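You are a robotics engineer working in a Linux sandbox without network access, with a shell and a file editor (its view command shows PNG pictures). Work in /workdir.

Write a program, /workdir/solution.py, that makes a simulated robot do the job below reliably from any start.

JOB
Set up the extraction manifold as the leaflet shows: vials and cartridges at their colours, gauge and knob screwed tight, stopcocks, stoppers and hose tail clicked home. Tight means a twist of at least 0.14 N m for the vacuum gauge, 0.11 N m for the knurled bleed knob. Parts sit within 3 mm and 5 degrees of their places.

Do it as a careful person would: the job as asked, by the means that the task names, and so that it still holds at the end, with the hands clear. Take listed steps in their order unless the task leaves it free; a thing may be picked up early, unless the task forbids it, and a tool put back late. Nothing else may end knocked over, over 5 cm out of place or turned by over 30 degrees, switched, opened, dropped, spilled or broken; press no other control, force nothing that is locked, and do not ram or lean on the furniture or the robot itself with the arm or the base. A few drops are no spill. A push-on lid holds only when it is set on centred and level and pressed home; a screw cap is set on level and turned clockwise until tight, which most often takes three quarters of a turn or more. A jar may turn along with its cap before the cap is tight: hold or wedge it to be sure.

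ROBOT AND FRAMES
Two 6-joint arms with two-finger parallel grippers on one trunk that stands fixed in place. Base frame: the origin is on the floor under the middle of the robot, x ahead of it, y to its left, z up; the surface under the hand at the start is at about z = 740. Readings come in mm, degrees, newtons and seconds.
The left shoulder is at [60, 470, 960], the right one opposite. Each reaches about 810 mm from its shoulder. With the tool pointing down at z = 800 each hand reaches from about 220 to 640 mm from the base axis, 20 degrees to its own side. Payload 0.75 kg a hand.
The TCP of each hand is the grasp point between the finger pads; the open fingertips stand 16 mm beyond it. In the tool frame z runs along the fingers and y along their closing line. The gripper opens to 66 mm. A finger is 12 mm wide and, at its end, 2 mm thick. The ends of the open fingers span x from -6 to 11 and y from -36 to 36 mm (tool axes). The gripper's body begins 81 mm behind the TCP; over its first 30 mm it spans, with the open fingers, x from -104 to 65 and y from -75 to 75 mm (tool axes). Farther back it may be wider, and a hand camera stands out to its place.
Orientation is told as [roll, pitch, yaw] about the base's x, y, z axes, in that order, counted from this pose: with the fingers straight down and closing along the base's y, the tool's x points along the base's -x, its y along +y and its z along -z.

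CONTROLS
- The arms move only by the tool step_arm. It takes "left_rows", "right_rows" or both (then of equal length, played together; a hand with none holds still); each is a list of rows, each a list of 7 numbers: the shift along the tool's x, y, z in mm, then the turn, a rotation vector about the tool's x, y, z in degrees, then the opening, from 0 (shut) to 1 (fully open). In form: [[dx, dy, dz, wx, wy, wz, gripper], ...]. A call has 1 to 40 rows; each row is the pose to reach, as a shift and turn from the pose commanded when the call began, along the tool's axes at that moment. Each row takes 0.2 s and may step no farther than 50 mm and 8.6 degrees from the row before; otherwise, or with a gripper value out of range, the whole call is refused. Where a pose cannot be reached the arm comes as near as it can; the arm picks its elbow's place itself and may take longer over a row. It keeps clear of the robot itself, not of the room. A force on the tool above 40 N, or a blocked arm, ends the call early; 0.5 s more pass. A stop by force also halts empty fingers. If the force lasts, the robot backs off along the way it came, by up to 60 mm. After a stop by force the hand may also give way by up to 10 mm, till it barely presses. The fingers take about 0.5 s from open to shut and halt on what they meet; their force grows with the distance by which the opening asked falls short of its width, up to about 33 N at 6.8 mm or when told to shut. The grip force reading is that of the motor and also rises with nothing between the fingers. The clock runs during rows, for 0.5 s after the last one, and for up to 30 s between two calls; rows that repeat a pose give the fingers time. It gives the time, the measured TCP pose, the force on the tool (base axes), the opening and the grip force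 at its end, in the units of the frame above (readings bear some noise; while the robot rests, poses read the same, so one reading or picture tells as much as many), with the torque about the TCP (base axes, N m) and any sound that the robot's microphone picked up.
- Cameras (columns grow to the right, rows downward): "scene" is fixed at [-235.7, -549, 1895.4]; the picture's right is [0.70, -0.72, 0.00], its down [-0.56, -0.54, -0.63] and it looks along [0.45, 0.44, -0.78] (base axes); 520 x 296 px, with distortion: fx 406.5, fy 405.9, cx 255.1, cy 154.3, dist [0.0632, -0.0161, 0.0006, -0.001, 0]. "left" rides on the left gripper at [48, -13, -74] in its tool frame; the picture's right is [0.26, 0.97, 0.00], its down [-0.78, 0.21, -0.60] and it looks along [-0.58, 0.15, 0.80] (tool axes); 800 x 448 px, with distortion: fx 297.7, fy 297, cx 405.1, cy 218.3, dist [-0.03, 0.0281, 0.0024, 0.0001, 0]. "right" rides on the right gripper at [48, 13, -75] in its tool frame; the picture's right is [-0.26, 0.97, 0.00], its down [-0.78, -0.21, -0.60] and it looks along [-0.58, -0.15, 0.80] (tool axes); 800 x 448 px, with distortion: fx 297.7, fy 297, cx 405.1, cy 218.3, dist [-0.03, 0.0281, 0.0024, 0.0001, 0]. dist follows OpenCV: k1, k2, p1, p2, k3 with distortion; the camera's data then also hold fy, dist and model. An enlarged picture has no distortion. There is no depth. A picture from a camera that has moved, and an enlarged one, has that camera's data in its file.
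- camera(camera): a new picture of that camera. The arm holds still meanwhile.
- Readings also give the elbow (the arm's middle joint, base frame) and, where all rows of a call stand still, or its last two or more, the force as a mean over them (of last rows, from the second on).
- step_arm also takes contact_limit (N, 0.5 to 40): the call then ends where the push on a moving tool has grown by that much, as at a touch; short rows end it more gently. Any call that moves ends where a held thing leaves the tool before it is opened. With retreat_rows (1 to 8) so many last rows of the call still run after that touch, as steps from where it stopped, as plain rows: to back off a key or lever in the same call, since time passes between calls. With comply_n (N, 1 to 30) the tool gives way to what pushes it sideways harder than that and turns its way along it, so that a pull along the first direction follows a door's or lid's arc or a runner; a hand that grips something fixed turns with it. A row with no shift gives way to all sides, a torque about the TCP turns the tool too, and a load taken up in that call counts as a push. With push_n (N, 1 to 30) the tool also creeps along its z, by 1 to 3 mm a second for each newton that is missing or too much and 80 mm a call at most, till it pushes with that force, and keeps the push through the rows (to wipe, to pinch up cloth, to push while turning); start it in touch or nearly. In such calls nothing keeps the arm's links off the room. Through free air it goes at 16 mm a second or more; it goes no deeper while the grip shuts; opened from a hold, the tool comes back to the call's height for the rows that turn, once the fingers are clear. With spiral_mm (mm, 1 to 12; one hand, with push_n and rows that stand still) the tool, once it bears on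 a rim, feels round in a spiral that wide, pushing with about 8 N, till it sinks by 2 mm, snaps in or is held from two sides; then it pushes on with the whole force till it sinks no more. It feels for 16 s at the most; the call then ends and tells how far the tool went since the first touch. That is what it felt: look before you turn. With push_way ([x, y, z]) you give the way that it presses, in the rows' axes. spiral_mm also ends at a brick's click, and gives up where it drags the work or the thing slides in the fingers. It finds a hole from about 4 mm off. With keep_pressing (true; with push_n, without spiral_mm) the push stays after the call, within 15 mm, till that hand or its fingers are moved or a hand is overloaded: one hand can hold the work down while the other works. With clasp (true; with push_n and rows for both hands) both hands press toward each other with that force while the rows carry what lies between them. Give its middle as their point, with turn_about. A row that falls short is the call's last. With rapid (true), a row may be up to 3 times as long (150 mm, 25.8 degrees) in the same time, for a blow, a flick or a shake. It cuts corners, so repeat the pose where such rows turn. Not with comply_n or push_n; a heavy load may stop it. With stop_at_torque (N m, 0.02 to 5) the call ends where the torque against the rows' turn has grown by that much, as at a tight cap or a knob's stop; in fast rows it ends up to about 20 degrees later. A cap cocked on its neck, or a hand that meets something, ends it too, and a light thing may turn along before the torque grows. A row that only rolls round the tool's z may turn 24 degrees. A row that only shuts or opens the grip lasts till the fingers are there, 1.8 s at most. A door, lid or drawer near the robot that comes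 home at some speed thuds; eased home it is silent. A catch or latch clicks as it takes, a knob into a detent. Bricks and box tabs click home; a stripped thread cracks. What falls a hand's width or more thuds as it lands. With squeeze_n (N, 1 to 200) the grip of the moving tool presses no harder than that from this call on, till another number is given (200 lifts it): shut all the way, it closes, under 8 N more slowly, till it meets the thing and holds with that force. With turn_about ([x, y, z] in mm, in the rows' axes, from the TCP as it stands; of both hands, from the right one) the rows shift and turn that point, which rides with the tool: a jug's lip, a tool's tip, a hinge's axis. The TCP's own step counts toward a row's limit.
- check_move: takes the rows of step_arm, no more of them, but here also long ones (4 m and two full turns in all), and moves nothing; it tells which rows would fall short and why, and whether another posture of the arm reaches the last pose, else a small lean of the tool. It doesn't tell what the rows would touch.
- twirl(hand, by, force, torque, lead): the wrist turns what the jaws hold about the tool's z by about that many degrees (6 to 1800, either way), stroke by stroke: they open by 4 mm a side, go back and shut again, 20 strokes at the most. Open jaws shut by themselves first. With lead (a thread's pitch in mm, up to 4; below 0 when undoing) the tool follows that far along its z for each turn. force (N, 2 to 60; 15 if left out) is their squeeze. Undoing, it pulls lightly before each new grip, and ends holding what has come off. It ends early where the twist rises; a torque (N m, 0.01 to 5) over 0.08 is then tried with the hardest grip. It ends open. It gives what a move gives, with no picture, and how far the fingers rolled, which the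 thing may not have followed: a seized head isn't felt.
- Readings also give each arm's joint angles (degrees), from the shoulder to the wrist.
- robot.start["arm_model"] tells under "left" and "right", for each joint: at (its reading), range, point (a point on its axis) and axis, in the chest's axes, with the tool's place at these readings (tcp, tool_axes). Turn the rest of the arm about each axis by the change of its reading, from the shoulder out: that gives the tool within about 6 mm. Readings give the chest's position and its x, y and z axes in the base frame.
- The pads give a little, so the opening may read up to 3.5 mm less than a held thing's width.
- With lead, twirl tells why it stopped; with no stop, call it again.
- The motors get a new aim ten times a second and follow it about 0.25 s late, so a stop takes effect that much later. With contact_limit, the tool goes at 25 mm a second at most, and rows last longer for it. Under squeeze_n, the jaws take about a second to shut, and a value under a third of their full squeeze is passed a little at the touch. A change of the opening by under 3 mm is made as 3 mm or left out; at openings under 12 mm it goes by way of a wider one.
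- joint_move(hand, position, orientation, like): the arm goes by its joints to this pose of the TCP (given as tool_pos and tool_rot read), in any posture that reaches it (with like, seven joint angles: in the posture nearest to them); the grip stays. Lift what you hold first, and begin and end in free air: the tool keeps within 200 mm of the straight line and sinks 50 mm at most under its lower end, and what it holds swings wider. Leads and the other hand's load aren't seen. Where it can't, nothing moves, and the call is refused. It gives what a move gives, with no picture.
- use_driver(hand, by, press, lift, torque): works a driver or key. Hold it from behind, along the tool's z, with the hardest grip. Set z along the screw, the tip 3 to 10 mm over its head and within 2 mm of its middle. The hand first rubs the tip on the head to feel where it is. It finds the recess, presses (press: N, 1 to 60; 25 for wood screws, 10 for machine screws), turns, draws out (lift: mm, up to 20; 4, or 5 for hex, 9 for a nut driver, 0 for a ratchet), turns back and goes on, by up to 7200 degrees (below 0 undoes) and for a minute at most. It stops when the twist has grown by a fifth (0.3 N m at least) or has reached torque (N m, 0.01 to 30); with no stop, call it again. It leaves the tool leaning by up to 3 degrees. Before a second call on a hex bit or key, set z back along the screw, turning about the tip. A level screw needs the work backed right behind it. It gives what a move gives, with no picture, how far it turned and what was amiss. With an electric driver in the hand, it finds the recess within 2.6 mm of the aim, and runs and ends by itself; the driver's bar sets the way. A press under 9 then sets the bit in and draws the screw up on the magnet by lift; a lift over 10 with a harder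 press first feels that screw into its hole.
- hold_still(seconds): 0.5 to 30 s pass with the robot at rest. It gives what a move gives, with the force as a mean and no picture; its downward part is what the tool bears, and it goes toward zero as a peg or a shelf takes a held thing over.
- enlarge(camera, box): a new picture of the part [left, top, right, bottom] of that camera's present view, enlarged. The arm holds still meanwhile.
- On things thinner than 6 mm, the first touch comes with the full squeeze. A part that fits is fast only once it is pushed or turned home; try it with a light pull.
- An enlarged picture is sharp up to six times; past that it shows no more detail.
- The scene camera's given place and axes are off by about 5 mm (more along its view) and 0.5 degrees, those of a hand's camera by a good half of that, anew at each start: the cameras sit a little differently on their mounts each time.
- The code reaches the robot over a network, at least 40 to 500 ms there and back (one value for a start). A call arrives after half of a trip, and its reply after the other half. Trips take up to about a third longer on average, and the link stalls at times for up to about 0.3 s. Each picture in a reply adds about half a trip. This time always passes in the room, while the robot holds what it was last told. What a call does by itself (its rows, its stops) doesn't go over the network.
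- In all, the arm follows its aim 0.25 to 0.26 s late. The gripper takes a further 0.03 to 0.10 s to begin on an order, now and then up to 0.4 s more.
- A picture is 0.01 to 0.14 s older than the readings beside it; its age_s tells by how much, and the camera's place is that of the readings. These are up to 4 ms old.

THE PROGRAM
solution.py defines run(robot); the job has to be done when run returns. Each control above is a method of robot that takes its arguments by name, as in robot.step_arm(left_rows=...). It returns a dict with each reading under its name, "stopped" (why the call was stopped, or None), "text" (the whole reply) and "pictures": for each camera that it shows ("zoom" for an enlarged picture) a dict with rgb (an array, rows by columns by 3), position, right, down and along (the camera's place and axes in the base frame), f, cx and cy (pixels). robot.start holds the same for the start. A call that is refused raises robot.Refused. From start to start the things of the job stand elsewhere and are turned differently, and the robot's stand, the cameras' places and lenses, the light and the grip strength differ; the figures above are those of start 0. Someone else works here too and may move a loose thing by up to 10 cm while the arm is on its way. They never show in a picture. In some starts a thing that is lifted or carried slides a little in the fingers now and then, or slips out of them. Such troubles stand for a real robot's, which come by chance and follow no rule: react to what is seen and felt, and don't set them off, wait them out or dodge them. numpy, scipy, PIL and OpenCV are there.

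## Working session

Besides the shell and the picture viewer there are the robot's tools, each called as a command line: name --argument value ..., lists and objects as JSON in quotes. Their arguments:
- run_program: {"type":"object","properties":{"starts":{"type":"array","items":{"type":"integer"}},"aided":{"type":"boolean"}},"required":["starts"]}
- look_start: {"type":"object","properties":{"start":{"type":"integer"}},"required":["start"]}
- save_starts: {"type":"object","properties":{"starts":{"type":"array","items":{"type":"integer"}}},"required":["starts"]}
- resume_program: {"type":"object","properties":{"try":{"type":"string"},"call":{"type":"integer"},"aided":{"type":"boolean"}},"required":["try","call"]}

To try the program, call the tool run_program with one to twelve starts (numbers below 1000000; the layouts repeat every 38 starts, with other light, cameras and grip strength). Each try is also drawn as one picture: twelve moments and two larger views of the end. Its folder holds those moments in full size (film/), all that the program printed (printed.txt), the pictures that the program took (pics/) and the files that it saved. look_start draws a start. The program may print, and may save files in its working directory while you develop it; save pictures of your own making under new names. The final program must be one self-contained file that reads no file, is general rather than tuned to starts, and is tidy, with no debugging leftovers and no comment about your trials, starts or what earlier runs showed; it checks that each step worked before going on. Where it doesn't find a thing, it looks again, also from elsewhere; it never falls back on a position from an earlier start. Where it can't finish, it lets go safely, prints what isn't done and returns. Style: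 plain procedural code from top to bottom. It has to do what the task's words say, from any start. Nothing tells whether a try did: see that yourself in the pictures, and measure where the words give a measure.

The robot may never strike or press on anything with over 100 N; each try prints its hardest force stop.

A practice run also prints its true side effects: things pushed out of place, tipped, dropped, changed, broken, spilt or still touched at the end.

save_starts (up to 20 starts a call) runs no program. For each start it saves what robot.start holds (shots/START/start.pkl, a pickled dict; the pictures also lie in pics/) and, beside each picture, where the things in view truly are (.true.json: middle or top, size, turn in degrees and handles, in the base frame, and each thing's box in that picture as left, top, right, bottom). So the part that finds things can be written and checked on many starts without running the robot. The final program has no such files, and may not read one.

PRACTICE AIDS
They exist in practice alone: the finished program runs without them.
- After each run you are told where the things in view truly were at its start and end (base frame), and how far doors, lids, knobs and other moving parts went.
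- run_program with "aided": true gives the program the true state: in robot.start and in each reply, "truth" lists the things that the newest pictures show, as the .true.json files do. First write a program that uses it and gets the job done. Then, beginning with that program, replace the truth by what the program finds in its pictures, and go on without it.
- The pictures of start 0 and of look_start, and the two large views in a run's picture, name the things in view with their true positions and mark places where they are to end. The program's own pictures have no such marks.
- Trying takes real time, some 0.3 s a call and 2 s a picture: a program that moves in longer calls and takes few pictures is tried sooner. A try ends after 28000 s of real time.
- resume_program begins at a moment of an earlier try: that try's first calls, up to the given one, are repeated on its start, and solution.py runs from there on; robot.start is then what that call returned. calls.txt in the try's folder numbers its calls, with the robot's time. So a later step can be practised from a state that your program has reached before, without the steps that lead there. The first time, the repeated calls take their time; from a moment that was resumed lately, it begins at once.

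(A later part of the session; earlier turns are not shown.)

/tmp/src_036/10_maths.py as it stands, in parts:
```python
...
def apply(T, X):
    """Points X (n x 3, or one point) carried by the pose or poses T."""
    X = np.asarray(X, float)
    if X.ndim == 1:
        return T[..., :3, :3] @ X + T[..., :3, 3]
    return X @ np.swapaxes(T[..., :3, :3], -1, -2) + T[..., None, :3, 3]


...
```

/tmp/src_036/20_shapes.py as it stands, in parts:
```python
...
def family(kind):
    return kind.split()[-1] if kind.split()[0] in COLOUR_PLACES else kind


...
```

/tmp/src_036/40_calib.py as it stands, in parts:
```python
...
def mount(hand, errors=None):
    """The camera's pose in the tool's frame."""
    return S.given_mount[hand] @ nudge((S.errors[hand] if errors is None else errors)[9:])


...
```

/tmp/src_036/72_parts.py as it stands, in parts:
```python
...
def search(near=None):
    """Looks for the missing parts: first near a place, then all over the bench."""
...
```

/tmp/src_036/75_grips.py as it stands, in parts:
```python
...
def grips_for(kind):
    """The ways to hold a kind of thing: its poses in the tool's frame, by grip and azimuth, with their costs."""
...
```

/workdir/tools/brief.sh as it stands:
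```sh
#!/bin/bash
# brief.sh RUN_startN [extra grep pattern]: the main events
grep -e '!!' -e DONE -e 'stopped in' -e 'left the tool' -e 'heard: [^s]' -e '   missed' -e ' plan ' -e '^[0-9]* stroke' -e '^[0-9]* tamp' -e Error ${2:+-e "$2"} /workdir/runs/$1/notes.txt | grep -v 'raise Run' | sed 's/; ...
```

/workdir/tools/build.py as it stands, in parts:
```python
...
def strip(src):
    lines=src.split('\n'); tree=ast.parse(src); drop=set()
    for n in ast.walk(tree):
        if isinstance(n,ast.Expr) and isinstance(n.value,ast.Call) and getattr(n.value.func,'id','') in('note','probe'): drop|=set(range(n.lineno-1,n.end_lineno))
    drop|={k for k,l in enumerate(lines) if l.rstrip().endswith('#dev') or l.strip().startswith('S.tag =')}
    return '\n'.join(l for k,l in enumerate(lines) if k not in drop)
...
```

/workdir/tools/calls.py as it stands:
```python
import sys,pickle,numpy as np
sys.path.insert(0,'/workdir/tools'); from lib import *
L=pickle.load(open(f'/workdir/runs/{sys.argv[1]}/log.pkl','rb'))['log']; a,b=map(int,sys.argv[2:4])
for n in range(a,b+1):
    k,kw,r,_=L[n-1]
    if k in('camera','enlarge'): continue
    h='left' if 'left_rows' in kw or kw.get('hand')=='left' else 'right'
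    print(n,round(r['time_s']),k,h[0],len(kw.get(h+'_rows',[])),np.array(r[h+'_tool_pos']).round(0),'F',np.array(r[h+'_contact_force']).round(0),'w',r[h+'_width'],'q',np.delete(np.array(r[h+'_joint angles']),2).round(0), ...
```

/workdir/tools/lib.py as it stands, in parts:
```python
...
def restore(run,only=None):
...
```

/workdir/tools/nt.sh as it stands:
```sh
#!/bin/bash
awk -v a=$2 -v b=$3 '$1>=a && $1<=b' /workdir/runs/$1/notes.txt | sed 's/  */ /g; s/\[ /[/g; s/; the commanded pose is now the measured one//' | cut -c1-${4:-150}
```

```bash
cd /workdir; for s in 104 112 113 76 77 79 81 84 88; do echo "== $s"; W=100 tools/brief.sh 036_start$s | grep -E '!!|>>|;.*;.*;.*;' | sed 's/tilt //g; s/plan //g; s/total //g' | cut -c1-900; done
```

```text
== 104
 298 hose tail right 100 h7.25 16.78 ('leaning', ([304., 7., 750.])); 344 hose tail left -50 h7.25 10.57 ; missed 12.04 11.43 9.30 8.77 9.71 9.40 8.80 9.09 10.74 9.95 10.53 8.41; 590 !! the hose tail does not go into its place; 626 hose tail left -50 h7.25 8.93 ; missed 4.74 4.96 4.61 4.64 4.85 8.95 5.24 11.12 10.92 11.42 11.12 10.52; 891 !! the hose tail does not go into its place; 928 hose tail left -50 h7.25 8.66 ; -> 985
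 2103 stopper right 110 h14.50 17.91 ('lying', ([289., -15., 746.])); 2133 !! the fingers missed the stopper; 2150 stopper right -120 h14.50 18.62 ('lying', ([347., 3., 746.])); 2214 stopper left -70 h18 7.30 ; -> 2267
 2751 green cartridge right 60 h50 7.60 ; 2756 !! the green cartridge is not where it was; 2790 green cartridge right 110 h41.67 12.54 ('lying', ([273., -2., 751.])); 2839 green cartridge left -60 h50 5.49 ; -> 2898
== 112
 233 hose tail left 90 h11 23.15 ('leaning', ([264., 122., 750.])); 285 hose tail right 70 h31 15.31 ; 334 tamp left 10 0.71; 365 !! the hose tail has not clicked home; 377 hose tail left -90 h7.25 23.15 ('leaning', ([216., 66., 750.])); 424 hose tail left -50 h23 14.83 ; 464 tamp left 10 0.68; -> 488
 689 knob right -140 h6 23.15 ('lying', ([ 307., -123., 771.])); 739 knob right 70 h15.50 10.54 ; missed 3.97 3.52; 808 stroke knob left 9.36 60 0 0; -> 1170
 1974 blue cartridge right 50 h58.33 6.26 ; missed 10.41 10.28 10.13 10.24 10.29 10.29; 2104 >> 1141 heard: thud; 2107 !! the blue cartridge has not stayed where it was put; 2170 blue cartridge left 100 h41.67 13.61 ('lying', ([342., 86., 751.])); 2225 blue cartridge left -70 h41.67 6.54 ; -> 2267
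 2387 yellow cartridge right 60 h58.33 5.43 ; missed 12.67 12.63 11.81 12.54 12.86 12.18; 2519 >> 1382 heard: thud; 2522 !! the yellow cartridge has not stayed where it was put; 2661 yellow cartridge left -90 h41.67 21.45 ('lying', ([224., 76., 751.])); 2726 yellow cartridge left 70 h50 6.11 ; -> 2765
== 113
 841 gauge right 0 h23.40 5.10 ('upright', ([301., -6., 740.])); 885 gauge left 0 h23.40 2.17 ; 918 !! the chamber is not where it was; 944 gauge left 0 h23.40 2.18 ; 970 !! the chamber is not where it was; 999 gauge left 0 h23.40 2.18 ; missed 7.52; 1033 !! the chamber is not where it was; 1062 gauge left 0 h23.40 2.19 ; 1082 !! the chamber is not where it was; 1108 gauge left 0 h23.40 2.17 ; 1129 !! the chamber is not where it was; 1156 gauge left 0 h23.40 2.18 ; 1176 !! the chamber is not where it was; 1207 gauge left 0 h23.40 2.18 ; missed 7.13; 1257 !! the chamber is not where it was; 1290 gauge left 0 h23.40 2.18 ; 1315 !! the chamber is not where it was; 1345 gauge left 0 h23.40 2.18 ; missed 7.14; 1387 !! the chamber is not where it was; 1424 gauge left 10 h23.40 2.26 ; missed 7.38 7.22; 1494 stroke gauge left 4.56 285 0 0; -> 1628
 1628 carrier left 0 h71 1.65 ; 1725 !! the carrier does not sit in its place; 1732 carrier left 0 h76 1.93 ; -> 1806
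 2627 red cartridge left 40 h41.67 3.13 ; 2651 !! the cover is not where it was; 2700 red cartridge left 40 h41.67 3.01 ; -> 2760
== 76
 1250 cover left 0 h50.75 1.68 ; 1270 !! the cover is not where it was; 1280 cover left 0 h50.75 1.66 ; -> 1342
 1515 stopcock right 40 h34.50 6.94 ; 1566 tamp left 0 0.47; 1595 stopcock left 0 h29.80 3.09 ; 1614 >> 773 heard: pop; -> 1621
== 77
 327 hose tail right -70 h3.50 23.10 ('leaning', ([498., 42., 750.])); 340 !! the hose tail is not where it was; 354 hose tail left -70 h3.50 23.91 ('leaning', ([510., -24., 750.])); 377 !! the hose tail is not where it was; 397 hose tail right 100 h3.50 27.18 ('leaning', ([240., -50., 750.])); missed 5.16; 471 !! the hose tail has not stayed where it was put; 479 hose tail right 70 h31 13.59 ; 496 !! the hose tail sits badly in the fingers; 520 hose tail right 70 h23 17.71 ; 545 >> 210 the held thing left the tool; 545 !! the fingers missed the hose tail; 561 hose tail right -80 h7.25 21.47 ('leaning', ([249., -24., 750.])); 610 hose tail right 80 h7.25 21.14 ('leaning', ([230., -41., 750.])); 668 hose tail right 60 h31 13.13 ; missed 9.84; 735 tamp right 0 0.38; -> 760
 1992 stopcock right 100 h34.50 43.73 ('lying', ([257., 60., 747.])); 2006 !! the stopcock is not where it was; 2028 stopcock right -90 h34.50 43.94 ('lying', ([244., 39., 747.])); 2053 !! the stopcock sits badly in the fingers; missed 9.55 10.50 10.11 10.88 10.28 11.58 10.99 11.56 12.06 12.08 12.01; 2284 !! something is in the stopcock's way; 2324 stopcock right 90 h29.80 44.83 ('lying', ([239., 22., 747.])); 2373 stopcock right 90 h34.50 22.12 ('lying', ([ 377., -124., 765.])); 2429 stopcock left -40 h29.80 11.74 ; 2478 !! the stopcock does not sit in its place; 2491 stopcock left 0 h25.10 2.60 ; -> 2534
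 2548 stopcock right -100 h34.50 45.05 ('lying', ([274., 19., 747.])); 2581 !! the stopcock sits badly in the fingers; 2616 stopcock left -70 h34.50 15.47 (None, ([322., 305., 871.])); 2648 >> 1195 the held thing left the tool; 2648 !! the left hand was stopped: the held thing left the tool; 2660 stopcock left -70 h34.50 17.30 (None, ([322., 305., 871.])); missed 7.27; 2733 stopcock left 0 h29.80 2.69 ; -> 2784
== 79
 1187 >> 507 the force on the tool passed its limit at 40 N (the readings are from after the stop); 1220 >> 524 the force on the tool passed its limit at 40 N (the readings are from after the stop); 1299 >> 560 the force on the tool passed its limit at 40 N (the readings are from after the stop); 1377 carrier left 0 h71 1.80 ; -> 1465
 1794 stopper right 70 h21.50 17.86 ('lying', ([258., -59., 746.])); 1805 !! the stopper needs another grip; 1820 stopper right 60 h18 17.65 ('lying', ([260., 59., 746.])); 1873 stopper left 70 h18 7.49 ; -> 1920
 2170 stopcock right -90 h34.50 43.88 ('lying', ([306., 53., 747.])); 2243 stopcock right -90 h34.50 43.59 ('lying', ([311., -11., 747.])); 2298 stopcock left -70 h34.50 17.12 (None, ([501., 199., 870.])); 2362 stopcock left 0 h34.50 2.81 ; -> 2417
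 2417 stopcock left -90 h34.50 42.41 ('lying', ([358., 92., 747.])); 2442 >> 1117 the held thing left the tool; 2442 !! the left hand was stopped: the held thing left the tool; 2455 stopcock left 100 h34.50 44.03 ('lying', ([280., 92., 747.])); 2517 stopcock left 90 h34.50 44.19 ('lying', ([298., 41., 747.])); 2565 stopcock left 90 h34.50 43.33 ('lying', ([330., 68., 747.])); 2615 stopcock left -70 h34.50 14.26 (None, ([507., 243., 870.])); 2668 stopcock left 10 h34.50 3 ; 2715 stopcock left 0 h29.80 2.84 ; 2729 >> 1259 heard: pop; -> 2737
== 81
 1331 stopcock right 50 h34.50 7.42 ; 1373 !! the stopcock does not sit in its place; 1393 stopcock left 0 h29.80 2.92 ; -> 1434
 1447 stopcock right -80 h34.50 42.73 ('lying', ([309., 70., 747.])); 1469 !! the stopcock sits badly in the fingers; 1503 stopcock left 70 h29.80 14.50 (None, ([506., 173., 872.])); 1509 !! the stopcock is not where it was; 1559 stopcock right -100 h34.50 44.21 ('lying', ([296., 47., 747.])); 1606 stopcock left 70 h29.80 15.90 (None, ([506., 173., 872.])); 1663 stopcock left 0 h34.50 3 ; -> 1705
 1838 green cartridge right 50 h50 5.35 ; 1872 !! the green cartridge does not sit in its place; -> 1892
== 84
 1148 carrier left 0 h71 1.69 ; 1229 !! the carrier does not sit in its place; 1237 carrier left 0 h76 1.93 ; -> 1319
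 1978 stopcock left 40 h34.50 5.41 ; 2006 !! the fingers missed the stopcock; 2008 >> 925 the held thing left the tool; 2040 stopcock left 70 h34.50 13.99 (None, ([311., 297., 872.])); 2113 stopcock left 0 h25.10 2.54 ; -> 2168
 2261 blue cartridge right 50 h41.67 3.92 ; 2300 !! something is in the blue cartridge's way; missed 9.54; 2363 blue cartridge right 60 h58.33 4.13 ; 2420 >> 1133 heard: thud; 2420 !! the blue cartridge has not stayed where it was put; 2492 blue cartridge left 100 h33.33 11.58 ('lying', ([272., 57., 751.])); 2541 blue cartridge right 60 h58.33 5.16 ; -> 2605
== 88
 284 hose tail left 10 h11 5.18 ; 331 tamp left -10 0.84; 352 >> 166 the force on the tool passed its limit at 40 N (the readings are from after the stop); 357 !! the hose tail has not clicked home; 370 tamp left 10 0.85; 378 !! the hose tail is not where it was; 387 hose tail left 20 h11 5.46 ; -> 421
 612 knob right 40 h20 6.41 ; 625 !! the knob is not where it was; 648 knob left 10 h20 5.65 ; missed 4.18; 698 stroke knob left 10.58 60 0 0; 1193 >> 593 the held thing left the tool; 1193 !! turning the knob was stopped: the held thing left the tool; 1210 stroke knob left 11.51 60 -10 0; -> 1261
 1867 stopcock right -90 h34.50 42.21 ('lying', ([281., 34., 747.])); 1888 !! the stopcock sits badly in the fingers; 1914 stopcock right 60 h29.80 12.04 ('plugged', ([346., -76., 751.])); 1961 stopcock left 20 h29.80 2.86 ; -> 2007
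```

```bash
cd /workdir; cat src/85_slide.py
```

```text
# ------------------------------------------------------------------ sliding the chamber into reach

EASY_REACH = {"gauge": 560, "knob": 500, "hose tail": 600, "port": 600}
CHAMBER_MIDDLE = np.array([54., 0, 0])
CHAMBER_OUTLINE = np.array([(*at, z) for at in lattice(348, 110, 24, 8, CHAMBER_MIDDLE[:2], rim=True) for z in (6, 34)])
WALL_GRIPS = np.array([level(x, y, RIM - 14, (yaw + flip) * DEG) @ pose(about(1, np.pi + tilt * DEG)) @ shift(-PAD_MIDDLE, 0, 4 - FINGERTIP)
                       for x, y, yaw in [*[(x, y, 0) for x in (-90, -45, 0, 45, 90) for y in (-51, 51)],
                                         *[(x, y, 90) for x in (-116, 116) for y in (-24, 0, 24)]]
                       for flip in (0, 180) for tilt in range(-45, 46, 15)])


def displacement(chamber, poses):
    """How far the chamber has been slid in all when it is at the poses, as a share of the shift or turn that is allowed."""
    ends, slid = np.array([0 * CHAMBER_MIDDLE, CHAMBER_MIDDLE]), S.slid @ inv(chamber.T) @ poses
    return np.maximum(norm(apply(slid, ends) - ends).max(-1) / 50, abs(yaw_of(slid)) / (30 * DEG))


def strain_at(spots, easy):
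    """A cost for poses of the chamber: how far some spots of it lie beyond an easy reach."""
    def cost(poses):
        apart = np.min([norm((apply(poses, np.c_[spots, np.zeros(len(spots))]) - SHOULDER[hand])[..., :2]) for hand in HANDS], 0)
        return ((np.maximum(apart - easy, 0) / 40) ** 2).sum(-1)
    return cost


def crowding(thing):
    """A cost for poses of the chamber: how little room they leave the hand to get at a part."""
    return lambda poses: (np.maximum(150 - norm((apply(poses, CHAMBER_OUTLINE) - middle_of(thing))[..., :2]).min(-1), 0) / 12) ** 2


def plan_slide(chamber, hindrance, for_good):
    """A hand, its grip on a wall and the chamber's way to where it hinders less; None if it isn't worth it."""
    def strain(poses, allowed):
        beyond = np.maximum(displacement(chamber, poses) - allowed, 0)
        return hindrance(poses) + (60 * np.sign(beyond) + 60 * beyond if for_good else np.sign(beyond))

    def ways(moves, count):
        x, y, yaw = np.moveaxis(moves[:, None] * np.linspace(0, 1, count)[:, None], -1, 0)
        return chamber.T @ shift(*CHAMBER_MIDDLE) @ level(x, y, 0, yaw) @ shift(*-CHAMBER_MIDDLE)

    moves = S.random.normal(size=(6000, 3)) * [55, 55, 22 * DEG]
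    lengths = norm(moves * [1, 1, 110])
    costs = strain(ways(moves, 2)[:, 1], .65) + lengths / 50
    order = costs.argsort()[:1500]
    order = order[costs[order] < strain(chamber.T, .85) - 2.5]
    X = apply(ways(moves[order], 7), CHAMBER_OUTLINE)
    others = [t for t in obstacles(chamber) if t.T[2, 3] < TABLE + 5 or not within(chamber, t.T[:2, 3], 0)]
    room = clearance(X.reshape(-1, *CHAMBER_OUTLINE.shape), 0, others, 0).reshape(-1, 7)
    on_table = look_up(S.table_top, (X[:, -1, :, :2] - BENCH[0]) / 4, 0).all(-1)
    slides = []
    for k in order[on_table & (room >= np.minimum(14, room[:, :1] + np.arange(7))).all(1)][:12]:
        way, lever = ways(moves[k:k + 1], 4)[0], WALL_GRIPS[:, :2, 3] - CHAMBER_MIDDLE[:2]
        twist = abs(110 ** 2 * moves[k, 2] - lever[:, 0] * moves[k, 1] + lever[:, 1] * moves[k, 0]) / lengths[k]
        trailing = (51 * abs(moves[k, 1]) - lever[:, 1] * moves[k, 1]) / lengths[k]  # pushed from behind, it tips and jams
        for hand in HANDS:
            cost = np.max([rate_tools(hand, T @ WALL_GRIPS, 45, 28, 25, [chamber] * bool(n)) for n, T in enumerate(way)], 0)
            cost += twist / 20 + trailing / 12
            slides.append(Record(cost=cost.min() + costs[k], hand=hand, grip=WALL_GRIPS[cost.argmin()], way=way))
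    slide = min(slides, key=lambda s: s.cost, default=None)
    note("slide", strain(chamber.T, .85), displacement(chamber, chamber.T), len(order), slide and (slide.hand, slide.grip[:3, 3].round(), slide.cost, gap(chamber.T, slide.way[-1]) * [1, 1, 1, 57, 57, 57]))
    return slide if slide and np.isfinite(slide.cost) else None


def slide_chamber(hindrance, for_good=False):
    """Slides the chamber to where a cost of its pose is low; if for good, it must end near where it first stood."""
    chamber = known("chamber")[0]
    for _ in range(8 if for_good else 4):
        S.cramped = 0
        slide = plan_slide(chamber, hindrance, for_good)
        if not slide:
            return
        if relocate(chamber):
            continue
        hand, before = slide.hand, chamber.T
        try:
            activate(hand)
            travel(hand, joints_for(hand, chamber.T @ slide.grip @ shift(0, 0, -45)), 28)
            arrive(hand, chamber.T @ slide.grip, EZ[None] * 10, 1.5)
            set_fingers(hand, 0, squeeze_n=200)
            note("  wall", S.width[hand])
            if gripping(hand, 4.3) and not follow(hand, joints_for(hand, slide.way @ slide.grip), 5, 2, learn=False, push=-4)["stopped"]:
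                move_plate(chamber, slide.way[-1])
            ease(hand)
            set_fingers(hand, 28)
            glide(hand, tool(hand) @ shift(0, 0, -45))
        except Trouble:
            note("!!", sys.exc_info()[1])
            withdraw(hand)
        relocate(chamber)
        S.slid = S.slid @ inv(before) @ chamber.T
        note("  slid", gap(slide.way[-1], chamber.T) * [1, 1, 1, 57, 57, 57])
```

```bash
cd /workdir; tools/nt.sh 036_start112 1974 2108 150 | grep -v -e "sink" | head -40; python tools/show.py o 036_start112 t1990-2030; cp v/m.png v/m1.png;  tools/nt.sh 036_start84 2363 2421 150 | head -30; python tools/show.py o 036_start84 t2380-2421
```

```text
1974 handle 0.00 1.40 0.32
1974 inspect stopcock [262. 252. 890.] [(None, 0.91)]
1974 seen stopcock None 0.91 [262. 252. 891.] 1
1974 yaw True -0.72
1974 DONE stopcock
1974 off blue cartridge [316.34 -162.31 -160.47 -0.42 0.3 11.32]
1974 plan blue cartridge right tilt 50 height 58.33 grip 2.09 take 4.07 total 6.26 direct 6.26 False
1984 refit blue cartridge 0.94 0.94 188 [0.04 -0.6 -0.41] [-0.24 -0.11 0.55] [0. -0.01 1. 739.24]
1988 arrive [0.53 -0.09 0.38]
1990 closed 20.00 of 22.20 6.30
1992 closed 19.20 of 22.20 32.30
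1994 grip blue cartridge 0 0.81 143 [0.56 -0.77 0.41] [-1.21 -0.37 -2. ]
1994 turn 1.07
1999 grip blue cartridge 0 0.82 143 [0.15 0.16 -0.08] [0.01 -0.05 0.23]
1999 plate cover 0.71 [25] [1.87 0.68 0.1 -0.35 0.28 -0.03] sd [10.83 26.06 22.78 22.95]
1999 plate cover 0.59 [13] [1.81 0.67 0.09 -0.34 0.27 -0.08] sd [15.9 31.37 28.02 41.02]
2003 arrive [-0.44 0.5 -0.01]
2008 missed 10.41 [0.7 0.57 0.32]
2013 grip blue cartridge 0 0.87 144 [-0.17 0.03 0.13] [0.3 -0.21 0.3 ]
2013 plate cover 0.79 [32] [1.82 0.84 0.13 -0.35 0.29 -0.02] sd [16.21 31.31 27.47 40.47]
2013 plate cover 0.60 [16] [1.69 0.62 0.08 -0.34 0.27 -0.04] sd [16.22 31.31 27.53 40.63]
2017 arrive [0.86 0.34 0.02]
2018 arrive [-0.58 0.01 -0.9 ]
2023 missed 10.28 [0.08 1.13 0.27]
2028 grip blue cartridge 0 0.86 146 [0.24 0.01 -0.24] [0.29 0.38 0.26]
2028 plate cover 0.77 [36] [2.2 1.67 0.3 -0.34 0.27 -0.02] sd [11.28 26.93 22.51 23.75]
2028 plate cover 0.63 [18] [2.22 1.42 0.26 -0.34 0.26 0.07] sd [10.3 25.42 21.54 18.51]
2032 arrive [0.04 0.48 0.59]
2035 missed 10.13 [0.01 -0.54 0.17]
2040 grip blue cartridge 0 0.87 143 [-0.43 0.32 0.23] [-0.77 -0.38 -0.26]
2040 plate cover 0.75 [37] [1.75 1.31 0.21 -0.35 0.29 -0.04] sd [10.73 26.26 22.32 21.35]
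2040 plate cover 0.67 [18] [1.81 1. 0.16 -0.34 0.27 0.05] sd [15.84 31.36 27.66 38.91]
2044 arrive [1.37 0.11 3.1 ]
2045 arrive [0.71 0.1 -0.05]
2050 missed 10.24 [-1.45 0.06 0.33]
2055 grip blue cartridge 0 0.86 143 [-0.33 0.03 0.31] [0.43 -0.42 0.39]
2055 plate cover 0.76 [35] [1.66 0.94 0.14 -0.34 0.27 -0.05] sd [16.65 31.28 27.22 39.49]
2055 plate cover 0.68 [19] [1.65 0.72 0.1 -0.35 0.28 0. ] sd [10.88 25.67 21.74 19.85]
2059 arrive [0.57 1.11 1.88]
2061 arrive [-1.13 0.54 -0.66]
2363 inspect blue cartridge [367. -236. 790.] [('plugged', 0.95), ('plugged', 0.93), ('inverted', 0.3)]
2363 seen blue cartridge plugged 0.95 [368. -236. 790.] 0
2363 off blue cartridge [361.33 -237.65 -151.65 -0.08 -0.35 27.67]
2363 plan blue cartridge right tilt 60 height 58.33 grip 0.90 take 1.52 total 4.13 direct 4.13 False
2370 refit blue cartridge 0.89 0.89 184 [-0.89 -1.61 0.34] [-0.72 -0.65 -0.22] [0.02 -0.01 1. 748.33]
2376 arrive [-0.57 -1.07 -1.05]
2378 arrive [-0.6 -1.03 -1.34]
2380 arrive [-0.04 -0.14 -0.41]
2382 closed 21.00 of 22.20 7.10
2383 closed 20.00 of 22.20 31.80
2386 grip blue cartridge 0 0.78 121 [0.66 -1.1 0.93] [0.56 -0.53 -0.54]
2386 turn 0.87
2394 grip blue cartridge 0 0.85 121 [0.35 -0.11 -0.03] [0.45 0.15 0.2 ]
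2394 plate cover 0.00 [0] [0. -0. -1.07 -0.04 -0.03 0. ] sd [31.62 31.62 31.62 1802.5 ]
2394 plate cover 0.00 [0] [0. -0. -1.07 -0.04 -0.03 0. ] sd [31.62 31.62 31.62 1802.5 ]
2400 arrive [-0.48 -1.49 -12.25]
2402 arrive [0.54 -2.94 -3.22]
2404 arrive [-0.44 -2.64 -0.37]
2406 arrive [0.27 -1.38 -7.01]
2409 sink 0 [-1.72 1.66 16.17] [-8.3, -23.7, -2.3] 20.20
2410 sink 0 [-1.43 2.81 15.69] [1.0, 4.4, 5.0] 20.20
2412 sink 5 [-2.42 -0.11 1.53] [-7.8, -21.6, 0.5] 20.20
2414 sink 0 [-0.07 3.45 1.15] [4.9, 13.6, 6.3] 20.00
2415 sink 5 [0.3 3. -0.58] [3.1, 6.8, 8.2] 20.00
2420 >> 1133 step_arm heard: thud
2420 refit blue cartridge 0.00 0.07 152 [-5.46 3.63 -0.13] [-0.07 0.1 -0.03] [-0. -0. 1. 899.89]
2420 !! the blue cartridge has not stayed where it was put
```

View /workdir/v/m1.png

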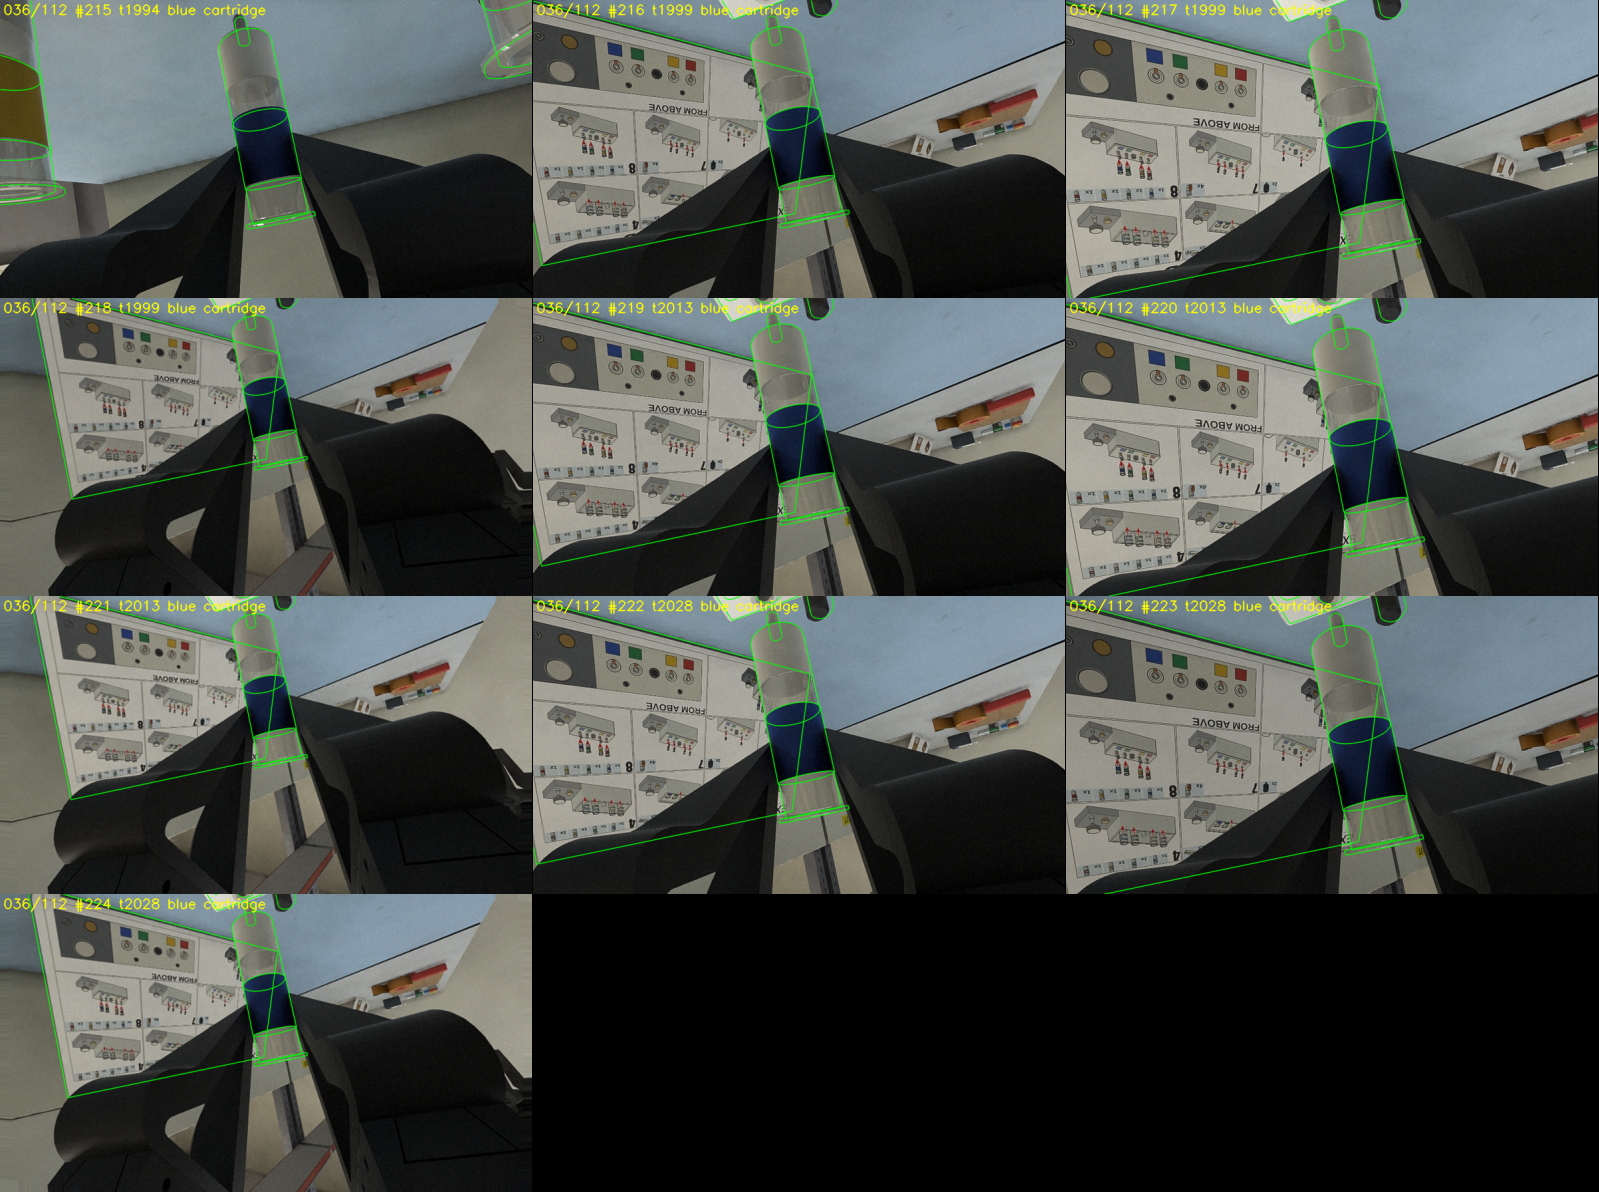

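```bash
cd /workdir; cat > tools/t_blind.py <<'EOF'
import sys; sys.path.insert(0,'/workdir/tools')
from lib import *
import glob,re,collections
restore('036_start112',[]); S.grips={}
rows=collections.defaultdict(list)
for f in sorted(sum([glob.glob(f'/workdir/runs/{p}*/notes.txt') for p in sys.argv[1:]],[])):
    cur=None
    for l in open(f):
        m=re.match(r'\d+ plan (.*) (left|right) tilt (\S+) height (\S+) .* (False|\(None.*|\(.plugged.*)$',l.strip())
        if ' plan ' in l or 'DONE' in l or '!!' in l or ' stroke ' in l or ' tamp ' in l: cur=None
        if m: cur=dict(n=[],miss=0,turn=False); rows[family(m[1]),int(m[3]),float(m[4])].append(cur)
        elif cur:
            if '  turn ' in l: cur['turn']=True
            p=re.search(r'plate \w+ (\S+) \[(\d+)\]',l)
            if p and cur['turn']: cur['n'].append(int(p[2]))
            cur['miss']+=' missed ' in l and '!!' not in l
for (k,t,h),cs in sorted(rows.items()):
    if k in PLATES or k=='vial': continue
    g=grips_for('red cartridge' if k=='cartridge' else k); j=np.flatnonzero((g.tilt==t)&(abs(g.height-h)<.02))
    if not len(j): continue
    X=apply(inv(mount('left'))@g.G[j[0],0],[0,0,-50 if k=='cartridge' else -25])
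    if k=='cartridge' or abs(t)>=40: print(k,t,h,'v %.2f'%(X[1]/X[2]),'n',[c['n'][0] for c in cs if c['n']][:8],'miss',[c['miss'] for c in cs][:14])
EOF
python tools/t_blind.py 029 030 036
```

```text
cartridge -70 41.67 v 0.20 n [111] miss [0]
cartridge -60 33.33 v 0.10 n [120] miss [0]
cartridge -60 41.67 v 0.11 n [69] miss [0]
cartridge -60 50.0 v 0.13 n [123] miss [0]
cartridge -60 66.67 v 0.15 n [45, 92, 110, 177, 183] miss [0, 0, 0, 0, 0]
cartridge -50 33.33 v 0.02 n [89] miss [0]
cartridge -50 50.0 v 0.04 n [193] miss [0]
cartridge -40 33.33 v -0.06 n [114] miss [0]
cartridge -40 50.0 v -0.05 n [105, 99, 205, 163, 108, 262, 142, 137] miss [2, 0, 0, 0, 0, 0, 0, 0, 0, 0]
cartridge -30 33.33 v -0.13 n [246] miss [0]
cartridge 0 33.33 v -0.37 n [70, 56, 72, 73, 69, 114, 56, 95] miss [0, 0, 0, 0, 0, 4, 0, 1]
cartridge 10 33.33 v -0.46 n [177, 174, 210, 279, 92, 171, 203, 137] miss [0, 0, 1, 0, 0, 0, 0, 0, 0, 0, 0, 0, 0, 0]
cartridge 20 25.0 v -0.53 n [186, 150, 176, 228, 171] miss [0, 0, 0, 0, 0]
cartridge 30 33.33 v -0.66 n [153, 117, 157, 177, 235, 176, 245, 131] miss [0, 0, 0, 0, 0, 2, 0, 0, 0, 0, 0, 0, 0, 0]
cartridge 40 41.67 v -0.83 n [148, 182, 175, 134, 167, 171, 127, 109] miss [0, 0, 0, 0, 0, 1, 0, 0, 0, 0, 0, 0, 0, 0]
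cartridge 50 33.33 v -0.90 n [212, 123] miss [0, 0]
cartridge 50 41.67 v -0.97 n [98] miss [0]
cartridge 50 50.0 v -1.04 n [45, 111, 114, 41, 76, 30] miss [0, 0, 0, 2, 0, 0]
cartridge 50 58.33 v -1.11 n [119, 151, 110, 25, 111] miss [0, 0, 0, 6, 0]
cartridge 60 33.33 v -1.03 n [34] miss [0]
cartridge 60 50.0 v -1.23 n [14] miss [0, 0]
cartridge 60 58.33 v -1.33 n [0, 0, 50, 74, 0, 0, 29, 47] miss [0, 0, 1, 2, 0, 0, 6, 0, 0, 0, 0]
cartridge 70 33.33 v -1.18 n [109] miss [0]
cartridge 70 50.0 v -1.47 n [0, 0] miss [0, 0]
cartridge 70 58.33 v -1.62 n [3] miss [0]
cartridge 70 66.67 v -1.79 n [0, 57, 21, 0] miss [0, 1, 0, 0]
gauge -70 33.0 v 0.12 n [57] miss [0]
gauge -50 23.4 v -0.02 n [58] miss [0]
gauge -40 28.2 v -0.07 n [] miss [0]
gauge 40 28.2 v -0.57 n [211, 150, 119] miss [0, 0, 0]
gauge 40 33.0 v -0.61 n [142, 133, 132, 141] miss [0, 0, 0, 0]
gauge 50 33.0 v -0.68 n [159, 168] miss [0, 0]
gauge 60 33.0 v -0.75 n [135, 252] miss [0, 0]
gauge 70 28.2 v -0.74 n [109] miss [0]
hose tail -60 7.25 v -0.01 n [159, 166] miss [0, 0]
hose tail -50 7.25 v -0.05 n [204, 98, 137, 143, 154, 129, 123, 168] miss [0, 0, 0, 0, 0, 12, 12, 0, 0, 1, 0]
hose tail -50 23.0 v -0.02 n [169] miss [0]
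hose tail -40 7.25 v -0.09 n [198, 172] miss [0, 0]
hose tail 60 7.25 v -0.47 n [255, 218, 242, 203] miss [0, 2, 0, 0]
hose tail 60 11.0 v -0.50 n [275, 245, 262, 207] miss [2, 0, 0, 0]
hose tail 60 27.0 v -0.68 n [237] miss [0]
hose tail 60 31.0 v -0.72 n [222] miss [1]
hose tail 70 7.25 v -0.48 n [210, 227] miss [0, 0]
hose tail 70 11.0 v -0.53 n [208, 200] miss [0, 0]
hose tail 70 23.0 v -0.68 n [] miss [0]
hose tail 70 31.0 v -0.78 n [99] miss [0, 0]
knob 40 20.0 v -0.51 n [177, 170] miss [1, 1, 0]
knob 50 20.0 v -0.56 n [208] miss [1]
knob 70 15.5 v -0.58 n [167] miss [2]
stopcock -70 34.5 v 0.12 n [149, 118, 124, 154, 109] miss [0, 0, 0, 1, 0, 0]
stopcock -60 29.8 v 0.05 n [160] miss [0]
stopcock -50 29.8 v -0.01 n [130] miss [0, 0, 0]
stopcock -40 29.8 v -0.07 n [166, 215] miss [0, 0]
stopcock 40 29.8 v -0.59 n [150, 232, 239, 229, 198, 194] miss [0, 0, 0, 0, 0, 0]
stopcock 40 34.5 v -0.62 n [179, 267, 269, 221, 210, 173, 198, 280] miss [0, 8, 0, 0, 0, 0, 0, 0, 0, 0, 0, 0, 0, 0]
stopcock 50 29.8 v -0.65 n [151, 190, 182, 165, 278, 187, 208] miss [0, 0, 0, 0, 0, 0, 1]
stopcock 50 34.5 v -0.69 n [244, 106, 222, 163, 261, 281, 274] miss [0, 0, 0, 0, 0, 0, 0]
stopcock 60 29.8 v -0.71 n [193, 184, 183, 205, 177, 203, 185, 206] miss [0, 0, 0, 0, 0, 0, 0, 0, 0, 0]
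stopcock 60 34.5 v -0.76 n [185, 195] miss [0, 0]
stopcock 70 29.8 v -0.76 n [157, 227, 165, 192, 179, 216] miss [0, 0, 0, 0, 0, 0, 0]
stopcock 70 34.5 v -0.83 n [171, 150, 139, 176] miss [0, 0, 0, 0]
stopper -70 18.0 v 0.07 n [207, 372, 314, 248, 207, 261] miss [0, 0, 0, 0, 0, 0]
stopper -60 14.5 v 0.01 n [277] miss [0]
stopper -50 14.5 v -0.04 n [215, 245] miss [0, 0]
stopper 40 21.5 v -0.51 n [344, 256, 343, 317, 305, 310, 298] miss [0, 0, 0, 0, 0, 0, 0]
stopper 50 21.5 v -0.57 n [275] miss [0]
stopper 60 18.0 v -0.58 n [274, 284] miss [0, 0]
stopper 60 21.5 v -0.62 n [229, 183, 302] miss [0, 0, 0]
stopper 70 18.0 v -0.61 n [378, 233, 231, 199] miss [0, 0, 0, 0]
```

```bash
cd /workdir; python tools/calls.py 036_start84 1118 1133 | cut -c1-150; tools/nt.sh 036_start84 2261 2302 150; python tools/calls.py 036_start83 1017 1030 | cut -c1-150
```

```text
1120 2398 step_arm r 6 [389. 195. 985.] F [ 7. 18.  2.] w 20.0 q [ 68.  53.  38. -30.  33.  43.] 
1121 2400 step_arm r 7 [387. 195. 990.] F [ -5. -14.  -3.] w 20.0 q [ 68.  52.  40. -30.  32.  43.] 
1122 2402 step_arm r 7 [386. 198. 981.] F [-3. -8. -2.] w 20.0 q [ 68.  53.  39. -30.  32.  42.] 
1123 2404 step_arm r 6 [387. 197. 978.] F [ 7. 20.  0.] w 20.0 q [ 68.  53.  40. -31.  31.  44.] 
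1124 2406 step_arm r 5 [386. 195. 984.] F [ -3. -10.  -4.] w 20.0 q [ 68.  52.  40. -31.  32.  44.] 
1125 2407 step_arm r 1 [386. 196. 985.] F [-1. -4. -1.] w 20.2 q [ 68.  52.  40. -31.  32.  43.] 
1126 2409 step_arm r 4 [385. 196. 980.] F [ -8. -24.  -2.] w 20.2 q [ 68.  53.  40. -30.  32.  42.] 
1127 2410 step_arm r 4 [385. 197. 980.] F [1. 4. 5.] w 20.2 q [ 68.  53.  40. -30.  32.  43.] 
1128 2412 step_arm r 4 [385. 196. 966.] F [ -8. -22.   0.] w 20.2 q [ 68.  54.  40. -30.  32.  42.] 
1129 2414 step_arm r 4 [386. 198. 965.] F [ 5. 14.  6.] w 20.0 q [ 68.  54.  41. -32.  30.  45.] 
1130 2415 step_arm r 4 [386. 197. 963.] F [3. 7. 8.] w 20.0 q [ 68.  54.  42. -32.  30.  45.] 
1131 2416 step_arm r 2 [387. 198. 970.] F [-1. -4.  0.] w 20.0 q [ 68.  54.  41. -32.  30.  45.] 
1132 2418 step_arm r 1 [386. 200. 971.] F [ -5. -13.  -1.] w 36.0 q [ 68.  54.  40. -31.  30.  44.] 
1133 2420 step_arm r 10 [358. 169. 997.] F [ 3.  5. -2.] w 36.0 q [ 69.  41.  59. -39.  26.  54.] 
2261 handle 0.00 0.70 0.24
2261 refit stopcock 0.84 0.84 123 [0.37 -0.04 0.12] [-0.13 -0.07 -0.34] [0. 0. 1. 870.97]
2261 off stopcock [0.23 0.29 0.12 -0.13 -0.07 -0.31]
2261 yaw True -0.31
2261 DONE stopcock
2261 off blue cartridge [354.43 -162.75 -149.57 -0.45 0.47 55.57]
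2261 plan blue cartridge right tilt 50 height 41.67 grip 0.98 take 1.65 total 3.92 direct 3.92 False
2271 refit blue cartridge 0.88 0.88 189 [0.63 -2.41 0.2 ] [-0.6 -0.61 4.34] [0. -0.01 1. 748.21]
2277 arrive [-1.04 -1.18 -1.19]
2278 arrive [-1.17 -1.5 -1.52]
2280 arrive [-1.11 -2.55 -0.97]
2282 arrive [-1.02 -1.05 -1.54]
2284 closed 21.00 of 22.20 8.20
2286 closed 20.00 of 22.20 30.00
2288 grip blue cartridge 0 0.81 143 [-0.46 -0.29 0.11] [-0.47 -0.58 -0.59]
2288 turn 1.33
2296 grip blue cartridge 0 0.76 141 [0.45 0.06 -0.2 ] [1.02 0.3 1.02]
2296 plate cover 0.12 [98] [0.24 -0.63 0.55 -0.27 -0.05 -0.54] sd [9.47 8.88 7.76 9.9 ]
2296 plate cover 0.66 [74] [0.31 5.48 1.27 -0.24 -0.02 -0.48] sd [1.9 7.29 4.4 4.1 ]
2300 !! something is in the blue cartridge's way
2301 turn 0.57
1017 2343 step_arm r 1 [ 506. -228.  802.] F [-2. -2.  0.] w 21.0 q [ 46.  51.  73. -50.  77. 124.] 
1018 2344 step_arm r 1 [ 506. -228.  802.] F [ 0. -1.  0.] w 20.4 q [ 46.  51.  73. -50.  77. 124.] 
1019 2347 step_arm r 9 [ 505. -228.  827.] F [-1. -0. -2.] w 20.1 q [ 46.  48.  74. -50.  78. 122.] 
1021 2353 step_arm r 21 [ 481.   15. 1056.] F [ 1.  0. -5.] w 20.1 q [44. 41. 35. 19. 71. -7.] 
1022 2356 step_arm r 11 [452.  96. 983.] F [5. 5. 1.] w 19.5 q [ 46.  55.  30.  41.  64. -52.] 
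1025 2360 step_arm r 6 [453.  94. 977.] F [6. 6. 2.] w 19.5 q [ 45.  54.  33.  42.  63. -54.] 
1026 2362 step_arm r 7 [451.  96. 976.] F [-16. -16.  -3.] w 19.5 q [ 46.  54.  32.  42.  62. -53.] 
1027 2364 step_arm r 7 [451.  98. 976.] F [11. 12.  8.] w 19.5 q [ 46.  55.  32.  43.  62. -54.] 
1028 2366 step_arm r 7 [452.  97. 976.] F [-12.  -9.   1.] w 19.5 q [ 45.  55.  32.  42.  62. -53.] 
1029 2368 step_arm r 7 [451.  97. 976.] F [15. 15. 11.] w 19.5 q [ 45.  54.  33.  43.  62. -54.] 
1030 2370 step_arm r 1 [451.  96. 976.] F [15. 16. 11.] w 19.8 q [ 45.  54.  34.  43.  62. -54.] 
```

View /workdir/v/m.png

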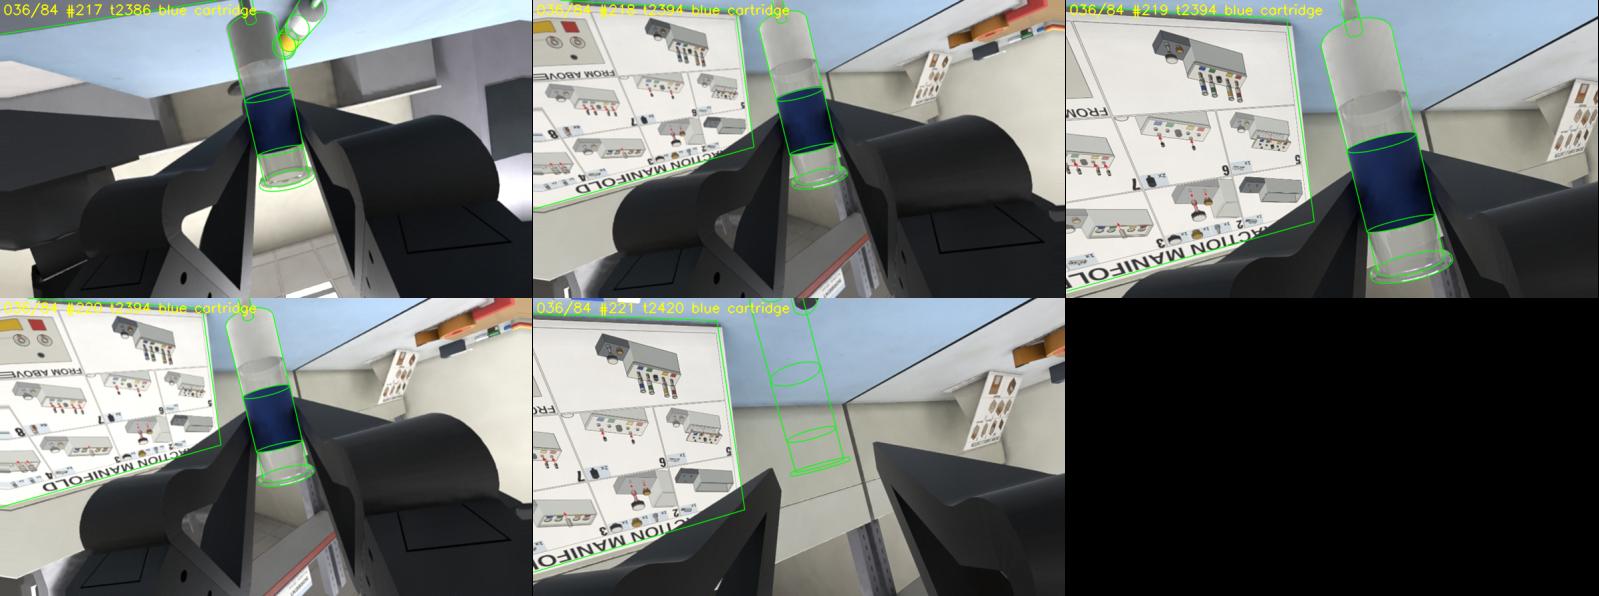

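```bash
cd /workdir; tools/nt.sh 036_start113 905 1000 150 | grep -E "plate|!!|grip"; python tools/show.py o 036_start113 t915-972
```

```text
910 grip gauge 0 0.95 276 [0.03 -0.2 0.33] [0.05 0.05 -0.35]
918 grip gauge 0 0.97 276 [0.15 -0. -0.03] [0.01 0.02 -0.27]
918 plate chamber 0.50 [120] [1.69 -1. -0.21 0.21 -0.2 0.25] sd [0.39 0.65 1.51 0.19]
918 plate chamber 0.52 [94] [2.04 -0.55 0.5 -0.04 -0.04 0.01] sd [0.56 1.16 1.17 0.38]
918 !! the chamber is not where it was
927 grip gauge 0 0.96 278 [0.1 0.01 -0.02] [-0.02 -0. -0.39]
944 plan gauge left tilt 0 height 23.40 grip 0.83 take 1.39 total 2.18 direct 2.18 False
966 grip gauge 0 0.95 282 [-0.56 -0.21 0.28] [0.1 -0.12 0.98]
970 grip gauge 0 0.96 283 [0.15 -0.03 -0.03] [0.03 0.02 0.61]
970 plate chamber 0.49 [124] [1.92 -0.59 0.4 0.14 -0.17 0.09] sd [0.33 0.34 0.76 0.11]
970 plate chamber 0.55 [97] [1.69 -0.41 0.56 -0.02 -0.07 0.03] sd [0.8 1.15 1.57 0.37]
970 !! the chamber is not where it was
980 grip gauge 0 0.96 282 [0.01 0.01 -0.04] [0. -0.01 0.24]
999 plan gauge left tilt 0 height 23.40 grip 0.83 take 1.39 total 2.18 direct 2.18 False
```

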